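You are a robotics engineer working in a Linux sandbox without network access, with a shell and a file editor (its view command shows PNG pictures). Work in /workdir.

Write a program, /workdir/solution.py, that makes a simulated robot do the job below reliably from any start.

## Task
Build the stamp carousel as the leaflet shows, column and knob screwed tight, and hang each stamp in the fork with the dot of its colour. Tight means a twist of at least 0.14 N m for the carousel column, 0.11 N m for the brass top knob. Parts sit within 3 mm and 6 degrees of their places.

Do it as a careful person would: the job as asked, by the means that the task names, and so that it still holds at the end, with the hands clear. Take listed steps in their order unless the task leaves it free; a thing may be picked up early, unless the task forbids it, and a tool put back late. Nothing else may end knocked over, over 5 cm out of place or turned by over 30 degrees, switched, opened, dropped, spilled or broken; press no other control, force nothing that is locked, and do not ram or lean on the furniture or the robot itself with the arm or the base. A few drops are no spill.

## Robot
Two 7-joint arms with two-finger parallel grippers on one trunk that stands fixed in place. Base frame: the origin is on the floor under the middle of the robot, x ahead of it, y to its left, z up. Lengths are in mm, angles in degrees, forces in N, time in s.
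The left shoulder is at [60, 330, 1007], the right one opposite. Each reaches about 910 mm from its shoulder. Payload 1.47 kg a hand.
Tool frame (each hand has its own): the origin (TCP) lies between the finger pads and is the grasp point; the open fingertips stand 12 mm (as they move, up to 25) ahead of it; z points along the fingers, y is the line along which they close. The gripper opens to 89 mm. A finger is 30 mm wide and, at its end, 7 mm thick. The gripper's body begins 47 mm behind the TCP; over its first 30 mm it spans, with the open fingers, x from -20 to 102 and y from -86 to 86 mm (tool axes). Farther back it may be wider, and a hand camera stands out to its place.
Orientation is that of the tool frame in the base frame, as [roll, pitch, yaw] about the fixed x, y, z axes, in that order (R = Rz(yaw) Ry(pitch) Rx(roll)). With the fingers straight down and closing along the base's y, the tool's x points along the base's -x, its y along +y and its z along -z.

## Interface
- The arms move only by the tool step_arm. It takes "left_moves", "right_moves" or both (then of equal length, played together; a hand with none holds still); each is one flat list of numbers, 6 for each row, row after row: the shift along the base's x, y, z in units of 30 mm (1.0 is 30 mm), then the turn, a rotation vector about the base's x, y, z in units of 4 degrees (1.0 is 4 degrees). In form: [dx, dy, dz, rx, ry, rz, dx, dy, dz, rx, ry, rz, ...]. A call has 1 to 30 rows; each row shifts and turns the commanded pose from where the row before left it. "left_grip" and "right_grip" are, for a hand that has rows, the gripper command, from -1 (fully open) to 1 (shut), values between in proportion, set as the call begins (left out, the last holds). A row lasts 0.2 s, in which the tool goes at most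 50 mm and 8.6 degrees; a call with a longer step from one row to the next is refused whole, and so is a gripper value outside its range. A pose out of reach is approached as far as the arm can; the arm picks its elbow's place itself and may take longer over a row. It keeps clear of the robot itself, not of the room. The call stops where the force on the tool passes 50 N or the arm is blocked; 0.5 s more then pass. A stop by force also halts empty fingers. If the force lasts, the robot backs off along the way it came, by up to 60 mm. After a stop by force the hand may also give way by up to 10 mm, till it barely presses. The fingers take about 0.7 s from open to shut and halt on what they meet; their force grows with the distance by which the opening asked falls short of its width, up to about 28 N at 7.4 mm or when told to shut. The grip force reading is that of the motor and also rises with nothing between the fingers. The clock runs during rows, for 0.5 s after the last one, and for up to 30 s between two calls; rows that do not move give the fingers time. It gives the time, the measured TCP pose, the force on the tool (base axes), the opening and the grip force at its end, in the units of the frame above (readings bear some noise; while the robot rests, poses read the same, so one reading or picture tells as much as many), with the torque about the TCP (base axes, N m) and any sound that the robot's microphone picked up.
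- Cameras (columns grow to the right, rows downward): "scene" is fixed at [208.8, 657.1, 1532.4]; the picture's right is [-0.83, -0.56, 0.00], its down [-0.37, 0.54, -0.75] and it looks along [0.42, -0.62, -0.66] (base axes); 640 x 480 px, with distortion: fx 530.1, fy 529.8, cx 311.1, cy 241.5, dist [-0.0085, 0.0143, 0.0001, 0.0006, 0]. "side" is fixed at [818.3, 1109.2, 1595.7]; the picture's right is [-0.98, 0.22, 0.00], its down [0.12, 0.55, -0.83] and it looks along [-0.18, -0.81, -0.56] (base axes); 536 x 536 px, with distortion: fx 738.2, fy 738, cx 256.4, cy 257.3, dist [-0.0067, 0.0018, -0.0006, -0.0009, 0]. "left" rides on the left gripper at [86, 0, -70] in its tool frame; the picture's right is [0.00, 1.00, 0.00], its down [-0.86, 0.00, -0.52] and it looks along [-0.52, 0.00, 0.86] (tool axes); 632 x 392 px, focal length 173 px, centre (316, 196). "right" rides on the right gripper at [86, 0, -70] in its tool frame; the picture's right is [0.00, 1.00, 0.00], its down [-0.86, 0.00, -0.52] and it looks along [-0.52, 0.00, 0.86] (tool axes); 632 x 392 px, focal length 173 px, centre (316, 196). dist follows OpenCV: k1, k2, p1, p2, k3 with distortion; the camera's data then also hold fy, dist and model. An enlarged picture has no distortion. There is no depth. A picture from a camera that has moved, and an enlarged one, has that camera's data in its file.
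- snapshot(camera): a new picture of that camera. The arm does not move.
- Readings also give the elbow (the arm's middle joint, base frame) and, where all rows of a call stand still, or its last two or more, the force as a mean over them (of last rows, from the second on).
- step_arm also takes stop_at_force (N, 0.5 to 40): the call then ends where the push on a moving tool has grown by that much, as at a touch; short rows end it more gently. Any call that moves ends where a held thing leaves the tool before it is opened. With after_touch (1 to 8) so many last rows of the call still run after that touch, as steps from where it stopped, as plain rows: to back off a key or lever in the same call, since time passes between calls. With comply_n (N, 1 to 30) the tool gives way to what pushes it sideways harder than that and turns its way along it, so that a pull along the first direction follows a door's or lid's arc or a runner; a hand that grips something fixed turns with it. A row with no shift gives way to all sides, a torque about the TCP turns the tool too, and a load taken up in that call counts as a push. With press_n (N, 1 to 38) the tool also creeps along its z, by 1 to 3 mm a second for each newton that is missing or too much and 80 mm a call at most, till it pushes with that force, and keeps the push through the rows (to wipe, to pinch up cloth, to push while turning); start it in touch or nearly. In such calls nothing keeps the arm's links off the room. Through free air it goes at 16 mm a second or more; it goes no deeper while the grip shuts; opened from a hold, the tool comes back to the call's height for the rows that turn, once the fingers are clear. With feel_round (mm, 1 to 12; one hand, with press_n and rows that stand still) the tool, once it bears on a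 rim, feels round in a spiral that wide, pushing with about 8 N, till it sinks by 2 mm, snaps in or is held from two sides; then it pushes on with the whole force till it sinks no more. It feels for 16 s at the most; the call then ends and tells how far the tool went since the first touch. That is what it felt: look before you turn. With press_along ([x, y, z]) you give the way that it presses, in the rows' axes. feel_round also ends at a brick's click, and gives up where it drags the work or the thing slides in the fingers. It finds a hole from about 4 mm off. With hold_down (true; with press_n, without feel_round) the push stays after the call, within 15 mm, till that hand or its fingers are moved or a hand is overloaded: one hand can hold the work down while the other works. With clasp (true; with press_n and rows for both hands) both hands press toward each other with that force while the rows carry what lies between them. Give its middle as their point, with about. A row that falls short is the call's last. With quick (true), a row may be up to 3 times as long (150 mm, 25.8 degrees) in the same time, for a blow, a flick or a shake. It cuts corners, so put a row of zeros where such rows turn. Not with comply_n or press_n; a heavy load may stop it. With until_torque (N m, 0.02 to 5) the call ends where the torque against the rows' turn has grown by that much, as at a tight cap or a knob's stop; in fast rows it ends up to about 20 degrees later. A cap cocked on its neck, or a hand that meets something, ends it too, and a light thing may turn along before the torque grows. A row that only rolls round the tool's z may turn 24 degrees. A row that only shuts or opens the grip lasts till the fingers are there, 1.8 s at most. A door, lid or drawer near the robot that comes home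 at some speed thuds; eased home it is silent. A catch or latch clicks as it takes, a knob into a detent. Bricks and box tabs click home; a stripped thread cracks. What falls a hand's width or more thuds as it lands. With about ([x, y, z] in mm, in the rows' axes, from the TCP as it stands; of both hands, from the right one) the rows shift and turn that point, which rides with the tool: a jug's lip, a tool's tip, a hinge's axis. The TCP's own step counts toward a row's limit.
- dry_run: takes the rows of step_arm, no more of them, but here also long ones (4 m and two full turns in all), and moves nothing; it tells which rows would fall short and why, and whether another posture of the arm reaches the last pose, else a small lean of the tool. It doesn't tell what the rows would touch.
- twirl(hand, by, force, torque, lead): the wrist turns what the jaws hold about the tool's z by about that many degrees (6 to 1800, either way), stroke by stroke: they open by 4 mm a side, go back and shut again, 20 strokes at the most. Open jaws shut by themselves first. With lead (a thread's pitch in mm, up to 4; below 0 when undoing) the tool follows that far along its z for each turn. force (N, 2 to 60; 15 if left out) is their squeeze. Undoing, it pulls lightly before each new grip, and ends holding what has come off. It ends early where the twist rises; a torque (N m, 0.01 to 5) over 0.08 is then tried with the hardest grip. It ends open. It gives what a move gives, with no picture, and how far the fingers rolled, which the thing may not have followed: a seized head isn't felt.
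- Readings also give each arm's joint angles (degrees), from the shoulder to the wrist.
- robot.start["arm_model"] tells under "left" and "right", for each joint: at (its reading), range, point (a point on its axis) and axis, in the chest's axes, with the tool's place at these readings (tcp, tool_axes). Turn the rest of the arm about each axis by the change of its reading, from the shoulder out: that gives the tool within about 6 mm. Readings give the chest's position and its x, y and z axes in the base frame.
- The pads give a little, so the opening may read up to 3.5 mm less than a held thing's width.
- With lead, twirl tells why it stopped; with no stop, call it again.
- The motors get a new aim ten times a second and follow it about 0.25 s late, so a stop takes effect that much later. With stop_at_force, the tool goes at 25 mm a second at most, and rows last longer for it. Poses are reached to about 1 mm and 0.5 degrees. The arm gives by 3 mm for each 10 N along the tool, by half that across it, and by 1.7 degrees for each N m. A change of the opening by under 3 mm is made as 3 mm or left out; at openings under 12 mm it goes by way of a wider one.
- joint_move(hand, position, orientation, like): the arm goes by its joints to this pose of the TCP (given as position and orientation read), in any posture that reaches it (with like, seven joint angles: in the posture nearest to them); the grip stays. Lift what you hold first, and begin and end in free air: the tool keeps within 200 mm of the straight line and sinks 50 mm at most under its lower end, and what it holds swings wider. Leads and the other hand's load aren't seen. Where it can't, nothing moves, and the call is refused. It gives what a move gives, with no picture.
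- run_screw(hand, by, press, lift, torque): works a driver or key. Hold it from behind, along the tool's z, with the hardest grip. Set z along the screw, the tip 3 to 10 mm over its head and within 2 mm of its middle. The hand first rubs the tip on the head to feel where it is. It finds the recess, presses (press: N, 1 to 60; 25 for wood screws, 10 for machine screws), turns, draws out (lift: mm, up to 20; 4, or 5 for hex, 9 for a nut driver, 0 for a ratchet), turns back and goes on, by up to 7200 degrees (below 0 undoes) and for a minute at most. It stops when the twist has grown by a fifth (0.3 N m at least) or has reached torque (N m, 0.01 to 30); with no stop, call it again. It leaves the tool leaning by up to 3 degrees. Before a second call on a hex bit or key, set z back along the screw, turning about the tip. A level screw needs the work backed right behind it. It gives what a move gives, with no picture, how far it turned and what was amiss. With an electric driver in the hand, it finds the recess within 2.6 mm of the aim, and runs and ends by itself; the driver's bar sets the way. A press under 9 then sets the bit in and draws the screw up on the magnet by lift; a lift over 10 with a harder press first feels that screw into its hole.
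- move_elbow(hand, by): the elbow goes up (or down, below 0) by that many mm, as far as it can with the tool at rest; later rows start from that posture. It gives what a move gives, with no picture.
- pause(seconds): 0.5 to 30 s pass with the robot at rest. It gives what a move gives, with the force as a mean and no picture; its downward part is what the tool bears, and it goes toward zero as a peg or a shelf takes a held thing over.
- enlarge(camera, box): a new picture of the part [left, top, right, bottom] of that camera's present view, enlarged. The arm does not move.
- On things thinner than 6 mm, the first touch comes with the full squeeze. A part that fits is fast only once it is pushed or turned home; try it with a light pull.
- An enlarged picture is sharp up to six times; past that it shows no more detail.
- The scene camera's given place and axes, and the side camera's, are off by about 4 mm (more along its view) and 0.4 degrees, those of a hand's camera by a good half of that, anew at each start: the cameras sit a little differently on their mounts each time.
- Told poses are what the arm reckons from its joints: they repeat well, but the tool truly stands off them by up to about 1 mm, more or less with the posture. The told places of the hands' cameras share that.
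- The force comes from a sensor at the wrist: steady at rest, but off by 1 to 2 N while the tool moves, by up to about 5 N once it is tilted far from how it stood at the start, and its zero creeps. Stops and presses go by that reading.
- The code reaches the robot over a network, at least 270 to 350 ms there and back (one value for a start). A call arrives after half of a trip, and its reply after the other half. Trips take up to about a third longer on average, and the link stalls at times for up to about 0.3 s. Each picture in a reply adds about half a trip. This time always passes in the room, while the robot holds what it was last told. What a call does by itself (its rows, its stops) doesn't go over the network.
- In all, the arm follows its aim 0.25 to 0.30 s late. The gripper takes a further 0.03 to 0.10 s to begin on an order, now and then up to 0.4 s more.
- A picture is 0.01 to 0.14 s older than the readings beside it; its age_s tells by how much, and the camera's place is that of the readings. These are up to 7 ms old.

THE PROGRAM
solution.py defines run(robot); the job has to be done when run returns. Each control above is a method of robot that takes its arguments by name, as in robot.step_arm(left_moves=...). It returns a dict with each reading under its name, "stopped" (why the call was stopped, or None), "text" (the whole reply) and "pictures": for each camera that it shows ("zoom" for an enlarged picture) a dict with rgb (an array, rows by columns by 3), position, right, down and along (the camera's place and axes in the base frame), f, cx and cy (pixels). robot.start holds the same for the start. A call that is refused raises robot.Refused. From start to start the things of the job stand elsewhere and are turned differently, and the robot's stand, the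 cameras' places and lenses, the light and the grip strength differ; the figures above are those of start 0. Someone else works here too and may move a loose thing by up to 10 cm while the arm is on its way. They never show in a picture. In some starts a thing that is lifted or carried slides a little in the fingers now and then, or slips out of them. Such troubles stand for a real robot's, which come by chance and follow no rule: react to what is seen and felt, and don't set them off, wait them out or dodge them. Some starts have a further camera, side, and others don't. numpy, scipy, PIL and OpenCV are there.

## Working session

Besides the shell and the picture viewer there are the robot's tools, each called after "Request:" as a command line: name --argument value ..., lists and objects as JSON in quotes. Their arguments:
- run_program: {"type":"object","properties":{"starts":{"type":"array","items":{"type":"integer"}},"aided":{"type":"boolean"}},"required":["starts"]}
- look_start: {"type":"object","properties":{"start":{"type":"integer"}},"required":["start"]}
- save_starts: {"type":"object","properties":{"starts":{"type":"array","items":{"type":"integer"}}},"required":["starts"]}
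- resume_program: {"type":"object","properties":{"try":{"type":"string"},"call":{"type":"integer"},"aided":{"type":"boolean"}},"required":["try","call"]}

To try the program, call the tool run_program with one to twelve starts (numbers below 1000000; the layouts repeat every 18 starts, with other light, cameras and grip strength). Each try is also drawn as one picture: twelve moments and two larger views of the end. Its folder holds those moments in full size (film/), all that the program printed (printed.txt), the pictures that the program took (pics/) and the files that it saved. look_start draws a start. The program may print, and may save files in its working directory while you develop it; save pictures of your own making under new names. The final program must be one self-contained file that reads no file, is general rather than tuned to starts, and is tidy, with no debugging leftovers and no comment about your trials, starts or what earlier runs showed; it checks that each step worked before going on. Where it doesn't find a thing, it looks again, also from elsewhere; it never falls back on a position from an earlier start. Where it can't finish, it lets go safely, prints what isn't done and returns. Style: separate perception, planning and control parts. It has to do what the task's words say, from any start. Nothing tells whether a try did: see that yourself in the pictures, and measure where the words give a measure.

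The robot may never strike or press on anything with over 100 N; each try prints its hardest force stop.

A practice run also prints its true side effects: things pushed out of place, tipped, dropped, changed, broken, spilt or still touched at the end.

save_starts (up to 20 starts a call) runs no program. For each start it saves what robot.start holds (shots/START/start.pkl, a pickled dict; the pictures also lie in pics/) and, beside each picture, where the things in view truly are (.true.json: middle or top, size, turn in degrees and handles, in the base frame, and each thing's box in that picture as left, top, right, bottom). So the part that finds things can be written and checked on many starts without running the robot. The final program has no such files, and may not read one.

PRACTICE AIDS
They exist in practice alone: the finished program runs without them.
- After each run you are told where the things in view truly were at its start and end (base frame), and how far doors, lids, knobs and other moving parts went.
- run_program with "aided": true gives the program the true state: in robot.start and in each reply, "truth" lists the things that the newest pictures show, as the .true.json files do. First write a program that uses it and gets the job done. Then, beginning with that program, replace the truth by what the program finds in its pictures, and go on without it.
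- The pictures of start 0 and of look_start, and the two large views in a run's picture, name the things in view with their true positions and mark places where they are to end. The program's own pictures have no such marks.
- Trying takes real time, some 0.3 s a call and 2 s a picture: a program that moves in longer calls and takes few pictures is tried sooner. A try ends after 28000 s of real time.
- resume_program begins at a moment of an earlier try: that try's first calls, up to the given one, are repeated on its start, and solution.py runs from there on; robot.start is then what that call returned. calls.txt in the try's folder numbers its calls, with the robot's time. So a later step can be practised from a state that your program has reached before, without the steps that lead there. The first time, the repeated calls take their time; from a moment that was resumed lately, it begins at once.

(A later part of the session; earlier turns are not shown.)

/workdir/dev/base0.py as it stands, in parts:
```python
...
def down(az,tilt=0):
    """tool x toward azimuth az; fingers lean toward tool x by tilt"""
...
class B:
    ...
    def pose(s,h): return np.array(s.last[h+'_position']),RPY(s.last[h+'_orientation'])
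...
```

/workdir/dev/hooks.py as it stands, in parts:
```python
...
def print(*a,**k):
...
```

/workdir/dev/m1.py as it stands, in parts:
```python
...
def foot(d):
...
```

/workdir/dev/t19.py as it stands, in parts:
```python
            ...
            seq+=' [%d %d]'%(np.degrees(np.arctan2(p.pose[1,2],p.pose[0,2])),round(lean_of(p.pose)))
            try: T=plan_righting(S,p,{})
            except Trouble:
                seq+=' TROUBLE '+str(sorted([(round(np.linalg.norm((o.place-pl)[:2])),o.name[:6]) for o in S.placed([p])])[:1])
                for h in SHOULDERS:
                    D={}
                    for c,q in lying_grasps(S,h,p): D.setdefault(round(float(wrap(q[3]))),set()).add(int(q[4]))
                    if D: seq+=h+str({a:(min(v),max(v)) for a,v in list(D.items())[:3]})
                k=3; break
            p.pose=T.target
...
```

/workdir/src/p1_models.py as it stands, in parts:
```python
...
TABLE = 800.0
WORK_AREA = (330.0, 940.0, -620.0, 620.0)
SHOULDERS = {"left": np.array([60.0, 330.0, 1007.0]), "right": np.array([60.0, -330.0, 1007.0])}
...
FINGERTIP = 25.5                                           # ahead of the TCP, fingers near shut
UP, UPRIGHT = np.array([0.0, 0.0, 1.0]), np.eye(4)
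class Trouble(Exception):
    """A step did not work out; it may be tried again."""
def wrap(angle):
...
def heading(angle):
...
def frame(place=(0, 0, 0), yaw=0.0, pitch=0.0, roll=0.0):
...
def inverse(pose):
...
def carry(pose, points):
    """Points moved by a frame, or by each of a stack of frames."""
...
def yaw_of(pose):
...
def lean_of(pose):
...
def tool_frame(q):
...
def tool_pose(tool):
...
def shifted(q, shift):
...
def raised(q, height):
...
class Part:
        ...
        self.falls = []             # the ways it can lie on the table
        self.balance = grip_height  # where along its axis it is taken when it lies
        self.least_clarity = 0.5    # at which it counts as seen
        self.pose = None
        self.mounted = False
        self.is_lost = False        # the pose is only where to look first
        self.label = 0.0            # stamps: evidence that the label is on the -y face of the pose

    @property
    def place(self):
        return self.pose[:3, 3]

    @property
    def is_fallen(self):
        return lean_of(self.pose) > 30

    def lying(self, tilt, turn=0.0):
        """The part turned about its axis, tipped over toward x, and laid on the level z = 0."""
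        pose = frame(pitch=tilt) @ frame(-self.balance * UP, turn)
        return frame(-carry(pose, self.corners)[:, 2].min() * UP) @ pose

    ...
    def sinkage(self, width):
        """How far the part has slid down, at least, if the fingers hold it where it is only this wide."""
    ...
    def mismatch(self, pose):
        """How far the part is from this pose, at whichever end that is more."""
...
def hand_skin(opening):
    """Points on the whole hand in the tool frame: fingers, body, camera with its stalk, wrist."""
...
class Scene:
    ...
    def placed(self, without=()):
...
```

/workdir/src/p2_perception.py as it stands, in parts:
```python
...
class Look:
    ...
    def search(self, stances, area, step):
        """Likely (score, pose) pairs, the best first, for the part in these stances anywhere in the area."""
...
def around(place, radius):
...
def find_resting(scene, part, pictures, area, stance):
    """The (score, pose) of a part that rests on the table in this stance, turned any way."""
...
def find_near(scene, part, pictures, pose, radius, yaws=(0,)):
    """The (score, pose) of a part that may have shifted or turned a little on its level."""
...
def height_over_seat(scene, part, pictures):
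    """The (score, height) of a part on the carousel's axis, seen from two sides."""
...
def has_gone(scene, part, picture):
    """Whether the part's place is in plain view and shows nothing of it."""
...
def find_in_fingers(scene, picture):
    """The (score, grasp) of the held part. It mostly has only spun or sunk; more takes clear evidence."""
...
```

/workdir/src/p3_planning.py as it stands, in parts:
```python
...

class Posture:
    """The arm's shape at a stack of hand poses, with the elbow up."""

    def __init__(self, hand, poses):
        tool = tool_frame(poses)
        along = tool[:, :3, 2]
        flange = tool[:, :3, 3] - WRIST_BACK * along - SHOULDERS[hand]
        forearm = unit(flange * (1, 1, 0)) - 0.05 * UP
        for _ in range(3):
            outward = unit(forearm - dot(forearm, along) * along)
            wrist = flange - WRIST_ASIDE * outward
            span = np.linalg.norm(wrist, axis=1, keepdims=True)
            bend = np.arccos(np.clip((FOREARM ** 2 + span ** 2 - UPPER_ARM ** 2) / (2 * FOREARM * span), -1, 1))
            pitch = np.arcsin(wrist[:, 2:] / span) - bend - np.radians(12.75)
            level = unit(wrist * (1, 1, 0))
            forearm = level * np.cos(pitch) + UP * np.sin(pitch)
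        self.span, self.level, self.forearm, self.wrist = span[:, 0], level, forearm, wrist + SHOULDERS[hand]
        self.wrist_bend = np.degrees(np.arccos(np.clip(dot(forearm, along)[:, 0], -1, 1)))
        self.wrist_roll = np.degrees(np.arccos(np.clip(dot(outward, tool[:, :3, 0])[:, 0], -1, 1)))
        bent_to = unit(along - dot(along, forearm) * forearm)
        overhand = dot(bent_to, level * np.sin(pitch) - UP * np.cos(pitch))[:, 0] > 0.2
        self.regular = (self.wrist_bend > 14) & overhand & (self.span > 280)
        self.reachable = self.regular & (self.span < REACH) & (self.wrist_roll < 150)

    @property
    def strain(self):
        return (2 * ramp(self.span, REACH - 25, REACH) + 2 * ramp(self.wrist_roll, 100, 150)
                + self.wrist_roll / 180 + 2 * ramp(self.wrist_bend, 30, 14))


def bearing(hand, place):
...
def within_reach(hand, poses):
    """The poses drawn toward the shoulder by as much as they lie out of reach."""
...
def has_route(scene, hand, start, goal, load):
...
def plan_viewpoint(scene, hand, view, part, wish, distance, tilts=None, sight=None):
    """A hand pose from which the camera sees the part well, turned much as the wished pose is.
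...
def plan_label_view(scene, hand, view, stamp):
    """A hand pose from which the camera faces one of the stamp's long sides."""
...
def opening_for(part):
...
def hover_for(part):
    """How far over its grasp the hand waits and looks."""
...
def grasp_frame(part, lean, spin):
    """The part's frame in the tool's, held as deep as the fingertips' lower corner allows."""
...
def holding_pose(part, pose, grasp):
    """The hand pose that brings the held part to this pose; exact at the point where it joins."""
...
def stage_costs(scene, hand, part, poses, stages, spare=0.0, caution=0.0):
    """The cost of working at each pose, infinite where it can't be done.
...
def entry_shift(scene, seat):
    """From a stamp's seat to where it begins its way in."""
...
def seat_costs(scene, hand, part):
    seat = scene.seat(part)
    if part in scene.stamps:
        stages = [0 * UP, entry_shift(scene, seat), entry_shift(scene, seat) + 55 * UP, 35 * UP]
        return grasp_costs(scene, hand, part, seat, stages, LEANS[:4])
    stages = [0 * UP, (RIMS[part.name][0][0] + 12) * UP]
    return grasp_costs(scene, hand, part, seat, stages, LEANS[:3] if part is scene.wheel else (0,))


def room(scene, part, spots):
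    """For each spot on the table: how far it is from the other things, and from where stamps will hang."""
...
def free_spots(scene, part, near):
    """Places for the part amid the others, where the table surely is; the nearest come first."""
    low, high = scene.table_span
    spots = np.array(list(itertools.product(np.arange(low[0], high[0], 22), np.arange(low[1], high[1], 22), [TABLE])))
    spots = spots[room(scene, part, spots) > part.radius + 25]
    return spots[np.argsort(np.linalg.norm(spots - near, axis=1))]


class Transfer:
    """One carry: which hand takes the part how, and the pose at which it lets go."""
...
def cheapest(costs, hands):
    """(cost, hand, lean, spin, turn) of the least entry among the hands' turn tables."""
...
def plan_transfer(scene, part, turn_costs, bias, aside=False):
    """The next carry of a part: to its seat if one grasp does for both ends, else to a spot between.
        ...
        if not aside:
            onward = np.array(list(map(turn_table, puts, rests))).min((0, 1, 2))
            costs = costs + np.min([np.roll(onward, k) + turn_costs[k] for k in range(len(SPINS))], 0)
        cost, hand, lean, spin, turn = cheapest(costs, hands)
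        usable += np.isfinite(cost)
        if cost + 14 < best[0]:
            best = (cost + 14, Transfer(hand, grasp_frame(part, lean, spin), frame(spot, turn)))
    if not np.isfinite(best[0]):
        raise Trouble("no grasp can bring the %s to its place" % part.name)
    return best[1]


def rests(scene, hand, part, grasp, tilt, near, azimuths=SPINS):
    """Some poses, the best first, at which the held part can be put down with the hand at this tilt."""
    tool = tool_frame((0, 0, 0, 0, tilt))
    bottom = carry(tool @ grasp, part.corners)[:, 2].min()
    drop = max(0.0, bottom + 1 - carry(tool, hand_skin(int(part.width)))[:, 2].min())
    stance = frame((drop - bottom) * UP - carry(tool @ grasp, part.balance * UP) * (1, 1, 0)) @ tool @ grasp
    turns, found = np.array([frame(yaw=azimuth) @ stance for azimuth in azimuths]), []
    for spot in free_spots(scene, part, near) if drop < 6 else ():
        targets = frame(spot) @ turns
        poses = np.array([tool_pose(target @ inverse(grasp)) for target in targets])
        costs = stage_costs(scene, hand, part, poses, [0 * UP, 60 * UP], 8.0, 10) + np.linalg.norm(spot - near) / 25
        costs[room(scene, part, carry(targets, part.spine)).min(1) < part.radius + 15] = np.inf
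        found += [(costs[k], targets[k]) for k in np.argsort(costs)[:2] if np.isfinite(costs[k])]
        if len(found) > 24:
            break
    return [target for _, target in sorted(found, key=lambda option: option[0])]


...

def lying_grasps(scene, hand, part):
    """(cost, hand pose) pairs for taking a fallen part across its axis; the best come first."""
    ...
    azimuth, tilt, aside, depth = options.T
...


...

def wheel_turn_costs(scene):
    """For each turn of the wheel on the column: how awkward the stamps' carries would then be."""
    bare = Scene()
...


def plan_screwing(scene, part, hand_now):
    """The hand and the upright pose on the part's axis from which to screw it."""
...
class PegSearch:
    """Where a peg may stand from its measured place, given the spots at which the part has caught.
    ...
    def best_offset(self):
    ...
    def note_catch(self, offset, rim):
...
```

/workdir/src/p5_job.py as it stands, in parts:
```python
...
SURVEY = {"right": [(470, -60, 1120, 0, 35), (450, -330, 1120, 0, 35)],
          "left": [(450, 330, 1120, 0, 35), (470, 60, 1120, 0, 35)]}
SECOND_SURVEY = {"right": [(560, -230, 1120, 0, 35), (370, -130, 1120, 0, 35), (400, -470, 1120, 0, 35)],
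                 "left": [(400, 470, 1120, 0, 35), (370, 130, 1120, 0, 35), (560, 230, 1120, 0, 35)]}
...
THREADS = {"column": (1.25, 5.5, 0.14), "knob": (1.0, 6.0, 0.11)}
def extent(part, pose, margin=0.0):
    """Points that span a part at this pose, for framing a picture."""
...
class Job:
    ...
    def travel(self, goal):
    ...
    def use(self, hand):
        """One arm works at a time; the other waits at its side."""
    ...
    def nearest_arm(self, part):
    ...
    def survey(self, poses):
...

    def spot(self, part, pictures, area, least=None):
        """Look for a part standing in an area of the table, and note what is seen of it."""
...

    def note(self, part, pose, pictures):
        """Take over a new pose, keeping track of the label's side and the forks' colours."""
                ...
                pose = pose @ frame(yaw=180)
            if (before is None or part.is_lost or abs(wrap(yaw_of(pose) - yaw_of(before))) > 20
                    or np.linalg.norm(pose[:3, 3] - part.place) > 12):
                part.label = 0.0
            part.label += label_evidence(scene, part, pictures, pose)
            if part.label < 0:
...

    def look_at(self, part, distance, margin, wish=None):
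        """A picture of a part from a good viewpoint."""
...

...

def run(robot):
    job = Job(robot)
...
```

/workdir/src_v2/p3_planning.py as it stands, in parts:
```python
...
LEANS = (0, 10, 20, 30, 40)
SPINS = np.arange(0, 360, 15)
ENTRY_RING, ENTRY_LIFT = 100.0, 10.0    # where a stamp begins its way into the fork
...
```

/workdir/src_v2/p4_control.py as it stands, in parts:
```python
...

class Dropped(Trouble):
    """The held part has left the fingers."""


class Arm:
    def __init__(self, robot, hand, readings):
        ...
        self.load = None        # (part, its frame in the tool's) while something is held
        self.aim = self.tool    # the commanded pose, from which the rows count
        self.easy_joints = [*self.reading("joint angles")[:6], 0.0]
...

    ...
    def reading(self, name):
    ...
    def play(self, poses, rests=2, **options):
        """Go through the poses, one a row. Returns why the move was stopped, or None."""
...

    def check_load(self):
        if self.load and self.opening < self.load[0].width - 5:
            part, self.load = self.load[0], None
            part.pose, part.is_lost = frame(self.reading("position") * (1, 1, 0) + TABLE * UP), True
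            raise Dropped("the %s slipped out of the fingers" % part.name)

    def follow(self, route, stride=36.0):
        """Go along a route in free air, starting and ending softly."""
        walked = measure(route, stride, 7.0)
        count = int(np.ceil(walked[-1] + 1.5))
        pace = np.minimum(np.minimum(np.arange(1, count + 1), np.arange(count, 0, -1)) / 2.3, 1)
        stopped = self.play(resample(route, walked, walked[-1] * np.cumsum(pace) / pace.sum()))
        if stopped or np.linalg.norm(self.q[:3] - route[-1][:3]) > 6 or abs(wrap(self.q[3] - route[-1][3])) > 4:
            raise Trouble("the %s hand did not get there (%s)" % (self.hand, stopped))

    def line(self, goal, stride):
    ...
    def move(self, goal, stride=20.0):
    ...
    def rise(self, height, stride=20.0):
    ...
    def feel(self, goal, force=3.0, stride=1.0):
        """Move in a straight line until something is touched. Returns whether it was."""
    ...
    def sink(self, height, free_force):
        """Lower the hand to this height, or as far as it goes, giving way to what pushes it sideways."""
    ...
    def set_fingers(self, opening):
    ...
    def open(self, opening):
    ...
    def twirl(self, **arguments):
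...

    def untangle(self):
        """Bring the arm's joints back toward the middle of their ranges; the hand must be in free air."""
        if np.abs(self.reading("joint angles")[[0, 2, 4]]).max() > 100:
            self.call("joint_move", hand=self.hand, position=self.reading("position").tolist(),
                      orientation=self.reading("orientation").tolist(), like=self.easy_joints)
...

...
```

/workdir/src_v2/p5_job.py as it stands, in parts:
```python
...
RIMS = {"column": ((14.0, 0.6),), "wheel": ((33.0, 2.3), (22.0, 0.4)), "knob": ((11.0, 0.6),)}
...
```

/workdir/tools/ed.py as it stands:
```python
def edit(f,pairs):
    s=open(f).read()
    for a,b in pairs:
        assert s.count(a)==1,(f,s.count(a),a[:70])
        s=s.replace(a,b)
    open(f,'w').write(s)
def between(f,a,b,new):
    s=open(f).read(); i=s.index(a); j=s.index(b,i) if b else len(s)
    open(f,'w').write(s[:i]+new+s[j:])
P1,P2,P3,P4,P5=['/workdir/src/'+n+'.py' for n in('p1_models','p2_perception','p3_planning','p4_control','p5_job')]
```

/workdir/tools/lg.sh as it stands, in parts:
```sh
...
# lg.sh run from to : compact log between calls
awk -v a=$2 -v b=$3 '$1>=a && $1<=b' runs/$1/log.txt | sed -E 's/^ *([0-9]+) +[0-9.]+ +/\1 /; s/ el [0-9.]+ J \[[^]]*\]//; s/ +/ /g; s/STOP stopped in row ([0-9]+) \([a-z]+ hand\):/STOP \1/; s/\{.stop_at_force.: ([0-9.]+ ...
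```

```bash
cd /workdir && cat > /tmp/e3.py <<'EOF'
exec(open('/workdir/tools/ed.py').read())
between(P3,'def rests(','def lying_grasps','''def rests(scene, hand, load, tilt, spots):
    """Some poses, at the first of these spots that will do, for putting down the load with the hand at this tilt."""
    part, grasp = load
    tool = tool_frame((0, 0, 0, 0, tilt))
    bottom = carry(tool @ grasp, part.corners)[:, 2].min()
    drop = max(0.0, bottom + 1 - carry(tool, hand_skin(int(part.width)))[:, 2].min())
    stance = frame((drop - bottom) * UP - carry(tool @ grasp, part.balance * UP) * (1, 1, 0)) @ tool @ grasp
    turns, found = np.array([frame(yaw=azimuth) @ stance for azimuth in SPINS]), []
    for rank, spot in enumerate(spots if drop < 6 else ()):
        targets = frame(spot) @ turns
        poses = np.array([tool_pose(target @ inverse(grasp)) for target in targets])
        costs = stage_costs(scene, hand, part, poses, [0 * UP, 60 * UP], 8.0, 10) + np.sqrt(rank) / 2
        costs[room(scene, part, carry(targets, part.spine)).min(1) < part.radius + 15] = np.inf
        found += [(costs[k], targets[k]) for k in np.argsort(costs)[::3] if np.isfinite(costs[k])]
        if len(found) > 40:
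            break
    return [target for _, target in sorted(found, key=lambda option: option[0])]


def plan_rest(scene, hand, q, load):
    """A pose on the table near the hand at which it can put down its load, upright if possible."""
    for tilt in (tool_pose(inverse(load[1]))[4], q[4]):
        for target in rests(scene, hand, load, tilt, free_spots(scene, load[0], q[:3])):
            return target
    raise Trouble("there is no room to put down the " + load[0].name)


''')
between(P3,'def lying_grasps','def wheel_turn_costs','''def lying_grasps(scene, part):
    """(cost, hand, hand pose) for each way to take a fallen part across its axis."""
    middle, along = carry(part.pose, part.balance * UP), np.degrees(np.arctan2(part.pose[1, 2], part.pose[0, 2]))
    azimuths = SPINS[::2] if part.is_upside_down else (along, along + 180)
    options = np.array(list(itertools.product(azimuths, range(-45, 71, 5), (0, 4, 8), (4, 6, 9))), float)
    azimuth, tilt, aside, depth = options.T
    poses = np.c_[np.zeros((len(options), 3)), azimuth, tilt]
    held = np.c_[-np.sign(tilt) * aside, 0 * aside, FINGERTIP - depth]
    poses[:, :3] = middle - np.einsum("nij,nj->ni", tool_frame(poses)[:, :3, :3], held)
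    skin, found = carry(tool_frame(poses), hand_skin(int(part.width))), []
    for hand in SHOULDERS:
        costs = stage_costs(scene, hand, part, poses, [0 * UP, hover_for(part) * UP], caution=10) + aside / 4 + 24 / depth
        costs[skin[..., 2].min(1) < TABLE + 1.5] = np.inf
        best = costs.reshape(-1, 9).argmin(1) + np.arange(0, len(costs), 9)
        found += [(costs[k], hand, poses[k]) for k in best if np.isfinite(costs[k])]
    return found


def lying_transfers(scene, part, hand, q, tilt, spots):
    """The carries in which the hand takes a fallen part at this pose and puts it down at this tilt."""
    load = part, inverse(tool_frame(q)) @ part.pose
    for target in rests(scene, hand, load, tilt, spots):
        if has_route(scene, hand, raised(q, 40), raised(holding_pose(part, target, load[1]), 30), load):
            yield Transfer(hand, load[1], target)


def plan_tipping(scene, part, doubt):
    """A carry in which the hand tips a fallen part upright, or onto its side if it is upside down; or None."""
    options = []
    for cost, hand, q in lying_grasps(scene, part):
        tips = (-70, 70) if part.is_upside_down else (np.sign(heading(q[3]) @ part.pose[:3, 2]) * lean_of(part.pose),)
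        options += [(cost + ((q[4] + tip) / 10) ** 2 + doubt(), hand, q, q[4] + tip) for tip in tips if -50 < q[4] + tip < 76]
    for _, hand, q, tilt in sorted(options, key=lambda option: option[0])[:8]:
        for plan in lying_transfers(scene, part, hand, q, tilt, free_spots(scene, part, part.place)):
            return plan
    return None


def plan_righting(scene, part, doubt):
    """The next carry of a fallen part: tipping it up, or else laying it where that can be done."""
    plan, spots = plan_tipping(scene, part, doubt), free_spots(scene, part, part.place)
    if plan:
        return plan
    spots = spots[np.argsort(-room(scene, part, spots))][::3]
    for _, hand, q in sorted(lying_grasps(scene, part), key=lambda option: option[0] + doubt())[:4]:
        for plan in lying_transfers(scene, part, hand, q, q[4], spots):
            fallen, part.pose = part.pose, plan.target
            onward, part.pose = plan_tipping(scene, part, doubt), fallen
            if onward:
                return plan
    raise Crowded("the fallen %s can't be stood up" % part.name)


''')
edit(P3,[('''        raise Trouble("no grasp can bring''','''        raise Crowded("no grasp can bring'''),
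('''    return spots[np.argsort(np.linalg.norm(spots - near, axis=1))]''','''    return spots[np.argsort(np.linalg.norm((spots - near)[:, :2], axis=1))]'''),
('''class Posture:''','''class Crowded(Trouble):
    """No hand can get at a part as things stand."""


class Posture:''')])
edit(P1,[('''    def lying(self, tilt''','''    @property
    def is_upside_down(self):
        return lean_of(self.pose) > 150

    def lying(self, tilt''')])
edit('dev/t19.py',[("plan_righting(S,p,{})","plan_righting(S,p,lambda:0)"),("""                for h in SHOULDERS:
                    D={}
                    for c,q in lying_grasps(S,h,p): D.setdefault(round(float(wrap(q[3]))),set()).add(int(q[4]))
                    if D: seq+=h+str({a:(min(v),max(v)) for a,v in list(D.items())[:3]})
""","""                D={}
                for c,h,q in lying_grasps(S,p): D.setdefault(h[0]+str(round(float(wrap(q[3])))),set()).add(int(q[4]))
                seq+=str({a:(min(v),max(v)) for a,v in list(D.items())[:3]})+str(S.leaflet.place[:2].round())
""")])
EOF
python3 /tmp/e3.py; time (python3 dev/t19.py 0 1 2 3 4 5 6 7 8 & python3 dev/t19.py 9 10 11 12 13 14 15 16 17; wait)
```

```text
1 knob [474. 168.] [-138 180] [-168 180] [-75 90] [-45 90] 12.8s
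2 red stamp [ 640. -380.] [138 99] TROUBLE [(34, 'purple')]{}[ 816. -238.] 0.2s
3 knob [563. 330.] [53 180] [23 180] [89 90] [-135 90] 11.5s
3 yellow stamp [ 629. -241.] [-169 99] TROUBLE [(35, 'green ')]{}[735.  19.] 0.1s
5 knob [794. 232.] [-179 180] TROUBLE [(126, 'column')]{}[725. -10.] 0.6s
5 red stamp [ 549. -230.] [-63 88] TROUBLE [(30, 'purple')]{}[725. -10.] 0.5s
6 knob [651. -89.] [172 180] [-52 180] [-30 90] [0 90] 7.4s
7 knob [631. -38.] [1 180] [-73 180] [-105 90] 12.4s
8 knob [723. 202.] [-17 68] TROUBLE [(45, 'column')]{}[743.  93.] 0.1s
[32, 22, 1, 8]
9 column [697. 167.] [73 90] TROUBLE [(76, 'knob')]{}[712. -54.] 0.3s
9 knob [803. 213.] [101 180] TROUBLE [(119, 'column')]{}[712. -54.] 0.5s
10 column [694. 198.] [-131 90] TROUBLE [(136, 'wheel')]{}[719. -14.] 0.1s
10 knob [429. 111.] [156 180] TROUBLE [(145, 'wheel')]{'l0': (-15, 15), 'l30': (-15, 15), 'l60': (-15, 15)}[719. -14.] 84.3s
11 column [800. 184.] [103 90] TROUBLE [(143, 'knob')]{}[831.   6.] 0.0s
13 knob [738. 422.] [114 180] [144 180] [-75 90] [165 90] 4.1s
13 knob [733. 321.] [-90 180] [-75 90] [165 90] 1.2s
14 knob [827. 357.] [-36 180] [-37 180] [-90 90] [-105 90] 2.3s
14 knob [792. 260.] [169 180] [93 180] [75 90] 3.7s
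15 knob [801. 203.] [147 180] TROUBLE [(78, 'column')]{}[778. -30.] 0.4s
16 yellow stamp [ 577. -210.] [145 99] TROUBLE [(43, 'purple')]{}[724. -53.] 0.2s
17 column [733. 350.] [37 90] TROUBLE [(139, 'wheel')]{}[739. 102.] 0.1s
[33, 18, 2, 10]
real	1m50.377s
user	3m1.371s
sys	0m8.370s
```

```bash
cd /workdir && cat > /tmp/e4.py <<'EOF'
exec(open('/workdir/tools/ed.py').read())
edit(P3,[('''        for plan in lying_transfers(scene, part, hand, q, q[4], spots):
''','''        for plan in itertools.islice(lying_transfers(scene, part, hand, q, q[4], spots), 12):
''')])
edit(P4,[('''class Dropped(Trouble):
    """The held part has left the fingers."""


''',''),
('''        self.aim = self.tool    # the commanded''','''        self.grip_width = 0.0   # the opening with which it is held
        self.aim = self.tool    # the commanded'''),
])
between(P4,'    def check_load(self):','    def follow(','''    def check_load(self):
        """Fingers that have closed further have lost the part, or hold a thinner piece of it higher up."""
        if not self.load or self.opening > self.grip_width - 5:
            return
        (part, grasp), self.grip_width = self.load, self.opening
        if self.opening > 3 and lean_of(self.tool @ grasp) < 30:
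            self.load = part, grasp @ frame(-part.sinkage(self.opening) * UP)
            raise Trouble("the %s slid far in the fingers" % part.name)
        below = carry(self.tool @ grasp, part.balance * UP) * (1, 1, 0) + TABLE * UP
        self.load, part.pose, part.is_lost = None, frame(below, yaw_of(self.tool @ grasp)), True
        raise Trouble("the %s slipped out of the fingers" % part.name)

''')
edit(P4,[('''    def untangle(self):
        """Bring the arm's joints back toward the middle of their ranges; the hand must be in free air."""
        if np.abs(self.reading("joint angles")[[0, 2, 4]]).max() > 100:
''','''    @property
    def is_tangled(self):
        return np.abs(self.reading("joint angles")[[0, 2, 4]]).max() > 95

    def untangle(self):
        """Bring the arm's joints back toward the middle of their ranges; the hand must be in free air."""
        if self.is_tangled:
''')])

between(P5,'    def spot(self','    def note(self','''    def spot(self, part, pictures, area, stances=(UPRIGHT,), least=None):
        """Look for a part in an area of the table, and note what is seen of it."""
        found = [find_resting(self.scene, part, pictures, area, stance) for stance in stances]
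        score, pose = max(found, key=lambda option: option[0] + 0.08 * (option is found[0]))
        if score < (least or part.least_clarity):
            return False
        self.note(part, pose, pictures)
        return True

''')
edit(P5,[('''        if part in scene.stamps:
            if before is not None and abs''','''        if part in scene.stamps and lean_of(pose) > 30:
            part.label = 0.0
        elif part in scene.stamps:
            if before is not None and abs'''),
('''            if (before is None or part.is_lost or abs(wrap(yaw_of(pose) - yaw_of(before))) > 20
                    or np.linalg.norm(pose[:3, 3] - part.place) > 12):
                part.label = 0.0
''','''            if before is None or part.is_lost or part.mismatch(pose) > 16:
                part.label = 0.0
''')])
between(P5,'    def look_at(self','def run(robot)','''    def look_at(self, part, distance, margin, wish):
        """A picture of a part from a good viewpoint, with the hand turned about as wished."""
        arm = self.arm
        tilts = None if arm.load else (0, 15, 30)
        self.travel(plan_viewpoint(self.scene, arm.hand, arm.view, part, wish, distance, tilts))
        return arm.picture(extent(part, part.pose, margin))

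    def look_from_two_sides(self, part, distance, margin):
        arm = self.nearest_arm(part)
        arm.open(89)
        toward = bearing(arm.hand, part.place)
        turns = (-40, 40) if arm.q[3] < toward else (40, -40)
        return [self.look_at(part, distance, margin, (0, 0, 0, toward + turn, 15)) for turn in turns]

    def look_round(self, part, radius):
        """Look for a part, standing or fallen, within a radius of where it is believed to be."""
        part.is_lost = True
        pictures = self.look_from_two_sides(part, 200 + radius, radius + part.height / 2)
        return self.spot(part, pictures, around(part.middle, radius), [UPRIGHT, *part.falls])

    def find(self, part):
        """Look for a part round where it was, then all over the table."""
        pictures = []
        if part.pose is not None and self.look_round(part, 130):
            return
        for poses in (SURVEY, SECOND_SURVEY):
            part.is_lost = True
            pictures += self.survey(poses)
            if self.spot(part, pictures, WORK_AREA, [UPRIGHT, *part.falls], 0.35) and self.look_round(part, 30):
                return
        part.is_lost = True
        raise Trouble("the %s was not found" % part.name)

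    def read_label(self, stamp):
        """Look at a stamp's long side until it is clear which one bears the label."""
        for _ in range(2):
            if stamp.label <= 0.5 and not stamp.is_fallen:
                arm = self.nearest_arm(stamp)
                self.travel(plan_label_view(self.scene, arm.hand, arm.view, stamp))
                if not self.spot(stamp, [arm.picture(extent(stamp, stamp.pose, 25))], around(stamp.place, 15)):
                    self.find(stamp)

    def gone_neighbours(self, part):
        """The loose things round a part that are in plain view and not where they were."""
        scene, picture = self.scene, self.arm.picture()
        return [other for other in scene.placed(without=[part, scene.leaflet])
                if not other.mounted and not other.is_lost and np.linalg.norm(other.middle - part.middle) < 190
                and has_gone(scene, other, picture)]

    def measure_load(self):
        """See how the part sits in the fingers now."""
        arm = self.arm
        part, grasp = arm.load
        score, grasp = find_in_fingers(self.scene, arm.picture(extent(part, arm.tool @ grasp, 12)))
        if score > 0.25:
            arm.load = (part, grasp)

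    def measure_carousel(self, wish):
        """Measure the topmost piece of the carousel from close by; the rest goes along with it."""
        scene = self.scene
        base = scene.wheel if scene.wheel.mounted else scene.column if scene.column.mounted else scene.foot
        distance = {scene.foot: 190, scene.column: 210, scene.wheel: 150}[base]
        pictures = [self.look_at(base, distance, 12, wish + (0, 0, 0, turn, 0)) for turn in (40, -40)]
        self.note_carousel(base, pictures)

    def note_carousel(self, base, pictures):
        yaws = range(-28, 29, 4) if base is self.scene.wheel else (0,)
        score, pose = find_near(self.scene, base, pictures, base.pose, 7, yaws)
        if score < base.least_clarity:
            self.scene.foot.is_lost = True
            raise Trouble("the %s is not where it was" % base.name)
        self.note(base, pose, pictures)

    def look_at_seat(self, part):
        """How high over its seat the column, the wheel or the knob is on the carousel; None if it isn't there."""
        scene, before = self.scene, part.pose
        part.pose = scene.seat(part)
        pictures = self.look_from_two_sides(part, 190, 20)
        score, height = height_over_seat(scene, part, pictures)
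        part.mounted = score > part.least_clarity - 0.1
        part.pose, part.is_lost = frame(height * UP) @ part.pose if part.mounted else before, not part.mounted
        return height if part.mounted else None

    def review(self):
        """Look at the carousel from above. Returns the stamps that don't hang where they belong."""
        scene, wrong = self.scene, []
        pictures = self.look_from_two_sides(scene.wheel, 190, 45)
        self.note_carousel(scene.wheel, pictures)
        for stamp in scene.stamps:
            seat = scene.seat(stamp)
            if stamp.mounted or stamp.is_lost:
                below = frame(seat[:3, 3] * (1, 1, 0) + TABLE * UP) if stamp.mounted else stamp.pose
                stamp.mounted = True
                score, pose = find_near(scene, stamp, pictures, seat, 16)
                stamp.mounted, stamp.is_lost = score > 0.35, score <= 0.35
                stamp.pose = pose if stamp.mounted else below
            if not stamp.mounted or np.linalg.norm(stamp.place - seat[:3, 3]) > 2.3:
                wrong.append(stamp)
        return wrong

    # ---- taking and putting ----

    def grip(self, part, grasp):
        """From over the part, go down and shut the fingers on it."""
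        arm = self.arm
        goal = holding_pose(part, part.pose, grasp)
        arm.move(raised(goal, hover_for(part) - 20))
        if arm.feel(goal, 4.0, 4.0):
            mishap = "the fingers met something on the way to the " + part.name
        else:
            arm.play([goal])
            grasp = inverse(arm.tool) @ part.pose
            arm.set_fingers(0)
            mishap = abs(arm.opening - part.width) > 3.5 and "the grip on the %s failed" % part.name
        if mishap:
            arm.open(opening_for(part))
            arm.move(raised(goal, hover_for(part)))
            part.is_lost = not part.mounted
            raise Trouble(mishap)
        arm.load, arm.grip_width = (part, frame((0, -carry(grasp, part.balance * UP)[1], 0)) @ grasp), arm.opening
        part.pose, part.mounted = None, False

    def pick(self, part, plan, checked):
        """Take the part. Returns False, with the hand empty, if things stand otherwise than planned."""
        arm, planned = self.use(plan.hand), part.pose
        arm.open(opening_for(part))
        self.travel(raised(holding_pose(part, planned, plan.grasp), hover_for(part)))
        moved = [other for other in self.gone_neighbours(part) if other not in checked]
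        if not self.spot(part, [arm.picture(extent(part, planned, 14))], around(part.middle, 12), [part.stance()]):
            moved.append(part)
        for other in moved:
            checked.add(other)
            self.find(other)
        if moved or part.mismatch(planned) > 6:
            return False
        self.grip(part, plan.grasp)
        arm.rise(25, 12.0)
        self.measure_load()
        return True

    def release(self):
        """Open the fingers, note where the part stays, and rise clear of it."""
        arm = self.arm
        part, grasp = arm.load
        part.pose = arm.tool @ grasp
        arm.open(opening_for(part))
        lowest = carry(arm.tool, hand_skin(int(opening_for(part))))[:, 2].min()
        arm.rise(carry(part.pose, part.corners)[:, 2].max() - lowest + 18)

    def set_down(self, target):
        """Lower the held part at the target until the table bears it, and let go."""
        arm = self.arm
        part = arm.load[0]
        self.travel(raised(holding_pose(part, target, arm.load[1]), 30))
        self.measure_load()
        goal = holding_pose(part, target, arm.load[1])
        arm.move(np.r_[goal[:2], max(arm.q[2], goal[2] + 15), goal[3:]])
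        if not arm.feel(raised(goal, 5), 3.0, 3.0) and not arm.feel(raised(goal, -25), 2.5):
            raise Trouble("the table was not felt under the " + part.name)
        is_as_planned = abs(arm.q[2] - goal[2]) < 5 and lean_of(target) < 30
        self.release()
        part.pose = frame(part.middle * (1, 1, 0) + TABLE * UP, yaw_of(part.pose) * (len(part.yaws) > 1))
        part.is_lost = not is_as_planned

    def doubt(self, shape=None):
        """Random costs, so that a plan that has failed is not made again."""
        return self.chance.uniform(0, 3 * self.failures, shape)

    def plan_carry(self, part, turn_costs, keep_off):
        if part.is_fallen:
            return plan_righting(self.scene, part, self.doubt)
        bias = self.doubt((len(SHOULDERS), len(LEANS), len(SPINS)))
        bias += np.array([self.arms[hand] is not self.arm for hand in SHOULDERS])[:, None, None]
        return plan_transfer(self.scene, part, turn_costs, bias, keep_off)

    def fetch(self, part, turn_costs=None, keep_off=None):
        """Get the part into a hand that can mount it, by way of the table if need be; returns the pose
        that it is to have. With keep_off, it is only put down again, away from that thing."""
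        scene, checked, measured_by = self.scene, set(), None
        for _ in range(9):
            for lost in (scene.foot, part):
                if lost.pose is None or lost.is_lost:
                    self.find(lost)
            if part in scene.stamps and not keep_off:
                self.read_label(part)
            plan = self.plan_carry(part, turn_costs, keep_off)
            if plan.is_final and measured_by is not plan.hand:
                turn, measured_by = inverse(scene.seat(part)) @ plan.target, self.use(plan.hand).hand
                self.measure_carousel(holding_pose(part, plan.target, plan.grasp))
                plan.target = scene.seat(part) @ turn
            was_upright = not part.is_fallen
            if self.pick(part, plan, checked):
                if plan.is_final:
                    return plan.target
                self.set_down(plan.target)
                measured_by = None
                if keep_off and was_upright:
                    return None
        raise Trouble("the %s could not be taken" % part.name)

    def make_room(self, part):
        """Move away the nearest loose thing that may be in the hand's way."""
        scene = self.scene
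        near = [other for other in scene.placed(without=[part, scene.leaflet, scene.foot])
                if not other.mounted and np.linalg.norm(other.middle - part.middle) < 110 + other.radius]
        if near:
            self.fetch(min(near, key=lambda other: np.linalg.norm(other.middle - part.middle)), keep_off=part)

    # ---- the leaflet's steps ----

    def poke(self, aim, start, depth):
        """From a height over the aim, lower the held part to a lesser one. Returns where the hand got."""
        arm = self.arm
        above = np.r_[arm.q[:2], aim[2] + start, arm.q[3:]]
        arm.play(np.concatenate([arm.line(above, 4.0)[1:], [raised(aim, start)]]))
        arm.feel(raised(aim, depth), 3.0, 1.0 if start - depth < 10 else 1.4)
        return arm.tool[:3, 3]

    def thread_on(self, part, seat, rest):
        """Put the held part on its peg, where it comes to rest so high over its seat. Where it catches
        on a rim, it is lifted and tried at the likeliest other spot."""
        arm, rims = self.arm, RIMS[part.name]
        top, last = rims[0][0], rims[-1][0]
        self.travel(within_reach(arm.hand, [raised(holding_pose(part, seat, arm.load[1]), top + 24)])[0])
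        self.measure_load()
        goal, free_force = holding_pose(part, seat, arm.load[1]), arm.reading("force")
        # A touch well off the middle tells how high the peg's top really is.
        beside = shifted(goal, (rims[0][1] + 2.5) * heading(goal[3] + 90))
        felt = self.poke(beside, top + 10, top - 6)[2] - top
        if abs(felt - goal[2]) > 4.5:
            raise Trouble("the %s's peg was not felt where it should be" % part.name)
        goal[2], search = felt, PegSearch([gap for _, gap in rims])
        for _ in range(20):
            offset = self.poke(shifted(goal, search.best_offset()), top + 2.5, last - 3.5) - goal[:3]
            if offset[2] < last - 1.5:
                arm.sink(goal[2] + rest, free_force)
                if arm.q[2] - goal[2] < rest + min(5.0, (last - rest) / 2):
                    return
            if offset[2] > top + 1:
                goal[2] += offset[2] - top
            search.note_catch(offset, int(np.argmin([abs(offset[2] - height) for height, _ in rims])))
        raise Trouble("the %s would not go on" % part.name)

    def mount(self, part, rest):
        """Put a part on the carousel and let go; the peg's place as it was felt is taken over."""
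        scene = self.scene
        if part.is_lost and part.pose is not None and np.linalg.norm(part.place - scene.foot.place) < 20:
            self.look_at_seat(part)
        if part.mounted:
            return
        self.thread_on(part, self.fetch(part, wheel_turn_costs(scene) if part is scene.wheel else 0 * SPINS), rest)
        held = self.arm.tool @ self.arm.load[1]
        self.note(scene.foot, frame(held[:3, 3] * (1, 1, 0) + TABLE * UP), [])
        part.pose, part.mounted = scene.seat(part) @ frame(rest * UP, yaw_of(held)), True
        self.arm.open(opening_for(part))

    def fasten(self, part):
        """Put on the column or the knob, screw it tight, and see that it has gone right down."""
        scene = self.scene
        lead, rest, tight = THREADS[part.name]
        self.mount(part, rest)
        hand, q = plan_screwing(scene, part, self.arm.hand if self.arm else None)
        arm = self.use(hand)
        arm.open(opening_for(part))
        if np.linalg.norm(arm.q[:3] - q[:3]) > 12:
            self.travel(raised(q, hover_for(part)))
        arm.move(np.r_[q[:3], arm.q[3], 0])
        for _ in range(int(rest / lead / 2) + 3):
            if arm.twirl(by=720, force=25, torque=tight + 0.06, lead=lead)["stopped"]:
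                break
        part.pose = scene.seat(part)
        twist = self.tighten(part, tight + 0.06)
        arm.open(opening_for(part))
        arm.rise(hover_for(part) - 10)
        if twist < tight + 0.015:
            raise Trouble("the %s took a twist of only %.2f N m" % (part.name, twist))
        height = self.look_at_seat(part)
        if height is None or height > 2.7:
            raise Trouble("the %s is not seen to be right down" % part.name)
        part.pose = scene.seat(part)

    def tighten(self, part, aim):
        """Turn on with the hardest grip until the wrist feels the twist aimed at. Returns the most felt."""
        arm = self.arm
        arm.open(part.width + 10)
        q = plan_screwing(self.scene, part, arm.hand)[1] + (0, 0, 0, 20, 0)
        arm.follow(np.array([arm.q, q]))
        slack, most = arm.twist(), 0.0
        arm.set_fingers(0)
        if abs(arm.opening - part.width) > 3.5:
            part.mounted, part.is_lost = False, True
            return 0.0
        for _ in range(16):
            arm.play([arm.q - (0, 0, 0, 2.5, 0)])
            most = max(most, abs(arm.twist() - slack))
            if most >= aim:
                break
        return most

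    def put_wheel(self):
        """Move away what the wheel would overhang or crowd, and put it on the column."""
        scene = self.scene
        for part in [scene.knob, *scene.stamps]:
            if part.pose is not None and np.linalg.norm(part.middle - scene.foot.middle) < 132:
                self.fetch(part, keep_off=scene.foot)
        self.mount(scene.wheel, 0.0)
        self.arm.rise(hover_for(scene.wheel) - 10)

    def slide_in(self, stamp):
        """Carry the stamp to the mouth of its fork, and along the fork to its end."""
        seat = self.fetch(stamp, np.where(SPINS == 0, 0, np.inf))
        arm, way_out = self.arm, entry_shift(self.scene, seat)
        self.travel(shifted(holding_pose(stamp, seat, arm.load[1]), way_out))
        self.measure_load()
        goal = holding_pose(stamp, seat, arm.load[1])
        arm.move(shifted(goal, way_out))
        if arm.feel(raised(goal, ENTRY_LIFT), 2.5, 2.5):
            arm.move(shifted(goal, way_out), 8.0)
            raise Trouble("the %s met something on its way into the fork" % stamp.name)

    def lift_off(self, stamp):
        """Take a stamp that hangs askew, and bring it over the end of its fork again."""
        scene, hands = self.scene, list(SHOULDERS)
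        costs = np.array([seat_costs(scene, hand, stamp) for hand in hands])[..., None]
        _, hand, lean, spin, _ = cheapest(costs + self.doubt(costs.shape), hands)
        arm, grasp = self.use(hand), grasp_frame(stamp, lean, spin)
        arm.open(opening_for(stamp))
        self.travel(raised(holding_pose(stamp, stamp.pose, grasp), hover_for(stamp)))
        self.grip(stamp, grasp)
        arm.rise(ENTRY_LIFT / 2, 5.0)
        self.measure_load()
        arm.feel(raised(holding_pose(stamp, scene.seat(stamp), arm.load[1]), ENTRY_LIFT / 2), 2.5)

    def hang(self, stamp):
        """Hang a stamp in its fork, or put it right there."""
        if (stamp.mounted or stamp.is_lost) and stamp not in self.review():
            return
        if stamp.mounted:
            self.lift_off(stamp)
        else:
            self.slide_in(stamp)
        arm, seat = self.arm, self.scene.seat(stamp)
        goal = holding_pose(stamp, seat, arm.load[1])
        if not arm.feel(raised(goal, -6), 2.0):
            arm.move(raised(goal, ENTRY_LIFT / 2), 8.0)
            arm.feel(shifted(goal, entry_shift(self.scene, seat)), 4.0, 3.0)
            raise Trouble("the wheel was not felt under the %s's head" % stamp.name)
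        self.release()
        stamp.mounted = True
        if stamp in self.review():
            raise Trouble("the %s does not hang right" % stamp.name)

    def hang_stamps(self):
        """Hang them all; one that gives trouble gets another turn after the others."""
        pending = self.scene.stamps
        for _ in range(3):
            for stamp in pending:
                self.attempt(self.hang, stamp, tries=3)
            pending = self.review() if any(not stamp.mounted for stamp in pending) or pending is self.scene.stamps else []
            if not pending:
                return
        raise Trouble("not all the stamps hang right")

    # ---- the whole ----

    def recover(self):
        """After a trouble: get the hand into free air and put back on the table whatever it holds."""
        arm = self.arm
        if arm is None:
            return
        if arm.opening < 5:
            arm.open(40)
        arm.feel(within_reach(arm.hand, [raised(arm.q, 45)])[0], 6.0, 4.0)
        if arm.load:
            self.set_down(plan_rest(self.scene, arm.hand, arm.q, arm.load))

    def attempt(self, step, *arguments, tries=5):
        """Do a step, trying again after troubles. Returns whether it was done."""
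        for self.failures in range(tries):
            try:
                if self.is_troubled:
                    self.recover()
                self.is_troubled = False
                step(*arguments)
                return True
            except Trouble as trouble:
                self.is_troubled = True
                print("trouble:", trouble)
        return False


''')
EOF
echo draft
```

```text
draft
```

```bash
cd /workdir && grep -n "PRINT\|STEP" runs/014_start7/log.txt | cut -c1-100; grep " \. " runs/014_start7/log.txt | sed -E 's/^ *([0-9]+) +[0-9.]+ +/\1 /; s/F \[[^]]*\] tw [-0-9.]+//; s/\{[^}]*\}//; s/ +/ /g' | awk 'NR%14==0 || ($1>335)' | cut -c1-130
```

```text
1:   0    0.0  === STEP 0 call 0
32:  42  101.2  === STEP 1 call 42
50:  52  124.3  === STEP 2 call 52
200: 130  287.8  PRINT trouble: the column would not go on
364: 218  460.5  PRINT trouble: the column would not go on
540: 318  749.9  === STEP 3 call 318
577: 341  799.2  === STEP 4 call 341
584: 342  801.8  PRINT trouble: the left hand did not get there (None)
602: 351  816.5  PRINT trouble: the left hand did not get there (None)
604: 352  817.8  PRINT trouble: the left hand did not get there (None)
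606: 353  819.2  PRINT trouble: the left hand did not get there (None)
608: 354  820.5  PRINT trouble: the left hand did not get there (None)
609: 354  820.5  PRINT not done: g failed 5 times
22 . l step_ 13 [554. 134.4 970.9 -21.4 0.1] w 88.8 el 1282.0 J [ 49. -30. 7. 67. -5.] 
48 . r step_ 10 [ 400. -499.9 1130.5 -25. 0. ] w 88.8 el 1301.9 J [-27. 0. 0. 90. -2.] 
69 . l step_ 4 [508.2 159.3 952.2 -15.3 3.4] w 22.0 el 1300.1 J [ 80. -59. 0. 56. 5.] 
83 . l step_ 4 [507.1 155.8 946.8 -15.2 4. ] w 22.0 el 1300.1 J [ 79. -58. 0. 55. 6.] 
97 . l step_ 4 [507.9 157.7 946.4 -15.3 3.6] w 22.0 el 1299.1 J [ 77. -56. 1. 55. 5.] 
111 . l step_ 4 [506.3 158.6 946.7 -15.3 4. ] w 22.0 el 1300.0 J [ 76. -55. -0. 55. 6.] 
125 . l step_ 4 [507.8 157.6 946.5 -15.3 3.6] w 22.0 el 1299.1 J [ 74. -54. 0. 55. 6.] 
142 . l step_ 19 [632.6 92.3 992.4 -60.1 -0.1] w 44.0 el 1223.0 J [ 47. -37. 20. 81. -48.] 
161 . l step_ 4 [503.6 158. 947. -15.2 4.2] w 22.0 el 1298.8 J [117. -97. 7. 55. 1.] 
175 . l step_ 4 [504.6 157.8 947.4 -15. 4.2] w 22.0 el 1299.0 J [114. -94. 7. 55. 1.] 
189 . l step_ 4 [502.4 157.7 947.5 -15. 4.2] w 22.0 el 1298.2 J [116. -97. 8. 55. 0.] 
203 . l step_ 4 [504. 157.7 947.3 -15. 4.7] w 22.0 el 1298.0 J [116. -97. 10. 54. -1.] 
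217 . l step_ 4 [506.1 158.9 947.6 -15. 4.5] w 22.0 el 1297.8 J [114. -95. 9. 54. -0.] 
236 . l step_ 1 [636.5 89.8 906.1 59.9 0. ] w 22.0 el 1189.0 J [ 166. -125. -38. 74. 103.] 
253 . l step_ 4 [503.5 158.1 947.6 -15. 4.4] w 22.0 el 1300.8 J [ 138. -117. 1. 54. 5.] 
267 . l step_ 4 [504.6 157.2 947.6 -15.3 4.2] w 22.0 el 1300.0 J [ 136. -115. 1. 54. 6.] 
281 . l step_ 4 [502.5 158.1 947.4 -15.3 4.5] w 22.0 el 1300.9 J [ 133. -112. 2. 54. 5.] 
295 . l step_ 4 [505.3 157.6 947.5 -15.2 4.2] w 22.0 el 1300.1 J [ 130. -109. 1. 54. 6.] 
309 . l twirl 0 [ 504.1 158.8 929. -136.2 -1.1] w 32.8 el 1242.9 J [123. -89. -41. 69. -85.] ('fingers rolled', 675.0) STOP the tw
325 . l step_ 3 [482.5 364.5 830.9 45.3 -0.2] w 48.0 el 1290.8 J [ 106. -111. -16. 40. 52.] 
336 . l step_ 9 [507.9 161.5 994.3 -60.3 -0.4] w 26.0 el 1299.0 J [ 139. -117. -2. 68. -38.] STOP stopped in row 7 (left hand): to
337 . l step_ 4 [503.8 159.5 996.4 -59.8 -0.3] w 26.0 el 1300.1 J [ 138. -117. -1. 68. -38.] 
338 . l step_ 13 [503.9 159.4 979.2 -59.8 -0.3] w 26.0 el 1299.0 J [ 138. -116. -2. 66. -37.] 
339 . l step_ 19 [503.9 159.5 960.3 -59.8 -0.3] w 26.0 el 1297.9 J [ 138. -115. -4. 63. -36.] STOP stopped in row 18 (left hand): 
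340 . l step_ 1 [504. 159.6 960.6 -59.8 -0.3] w 47.6 el 1297.9 J [ 138. -115. -4. 63. -36.] 
341 . l step_ 6 [503.9 159.2 994. -59.8 -0.3] w 47.6 el 1300.0 J [ 136. -114. -1. 68. -38.] 
342 . l step_ 13 [619.2 10.4 991. -46.1 0.1] w 47.6 el 1135.2 J [175. -92. -67. 102. 9.] 
343 . l step_ 7 [627.4 -2.3 880. -45.2 0. ] w 47.6 el 1093.2 J [173. -97. -71. 91. 13.] 
346 . l step_ 5 [627. -1.8 860.4 -45.2 0. ] w 47.6 el 1086.0 J [172. -98. -72. 90. 14.] 
347 . l step_ 9 [626.7 -2. 830.8 -45.2 0. ] w 47.6 el 1074.1 J [171. -99. -73. 87. 14.] 
348 . l step_ 3 [626.7 -2. 830.9 -45.2 0. ] w 47.6 el 1074.1 J [171. -99. -73. 87. 14.] 
349 . l step_ 1 [626.7 -1.9 830.8 -44.6 0. ] w 27.6 el 1075.1 J [171. -99. -73. 87. 15.] 
350 . l step_ 6 [626.8 -1.8 855.8 -44.6 0. ] w 27.6 el 1085.1 J [172. -98. -71. 89. 14.] 
351 . l step_ 22 [626. -1.7 939.7 -44.7 0. ] w 27.6 el 1109.1 J [175. -92. -71. 99. 12.] 
352 . l step_ 6 [626.7 -0.5 944.9 -44.7 0.1] w 27.6 el 1107.0 J [176. -90. -73. 100. 12.] 
353 . l step_ 6 [626.5 1.2 949.6 -44.7 0.1] w 27.6 el 1109.9 J [176. -90. -73. 101. 12.] 
354 . l step_ 6 [627.1 1.6 955.2 -44.7 0.5] w 27.6 el 1110.8 J [175. -89. -72. 101. 11.] 
```

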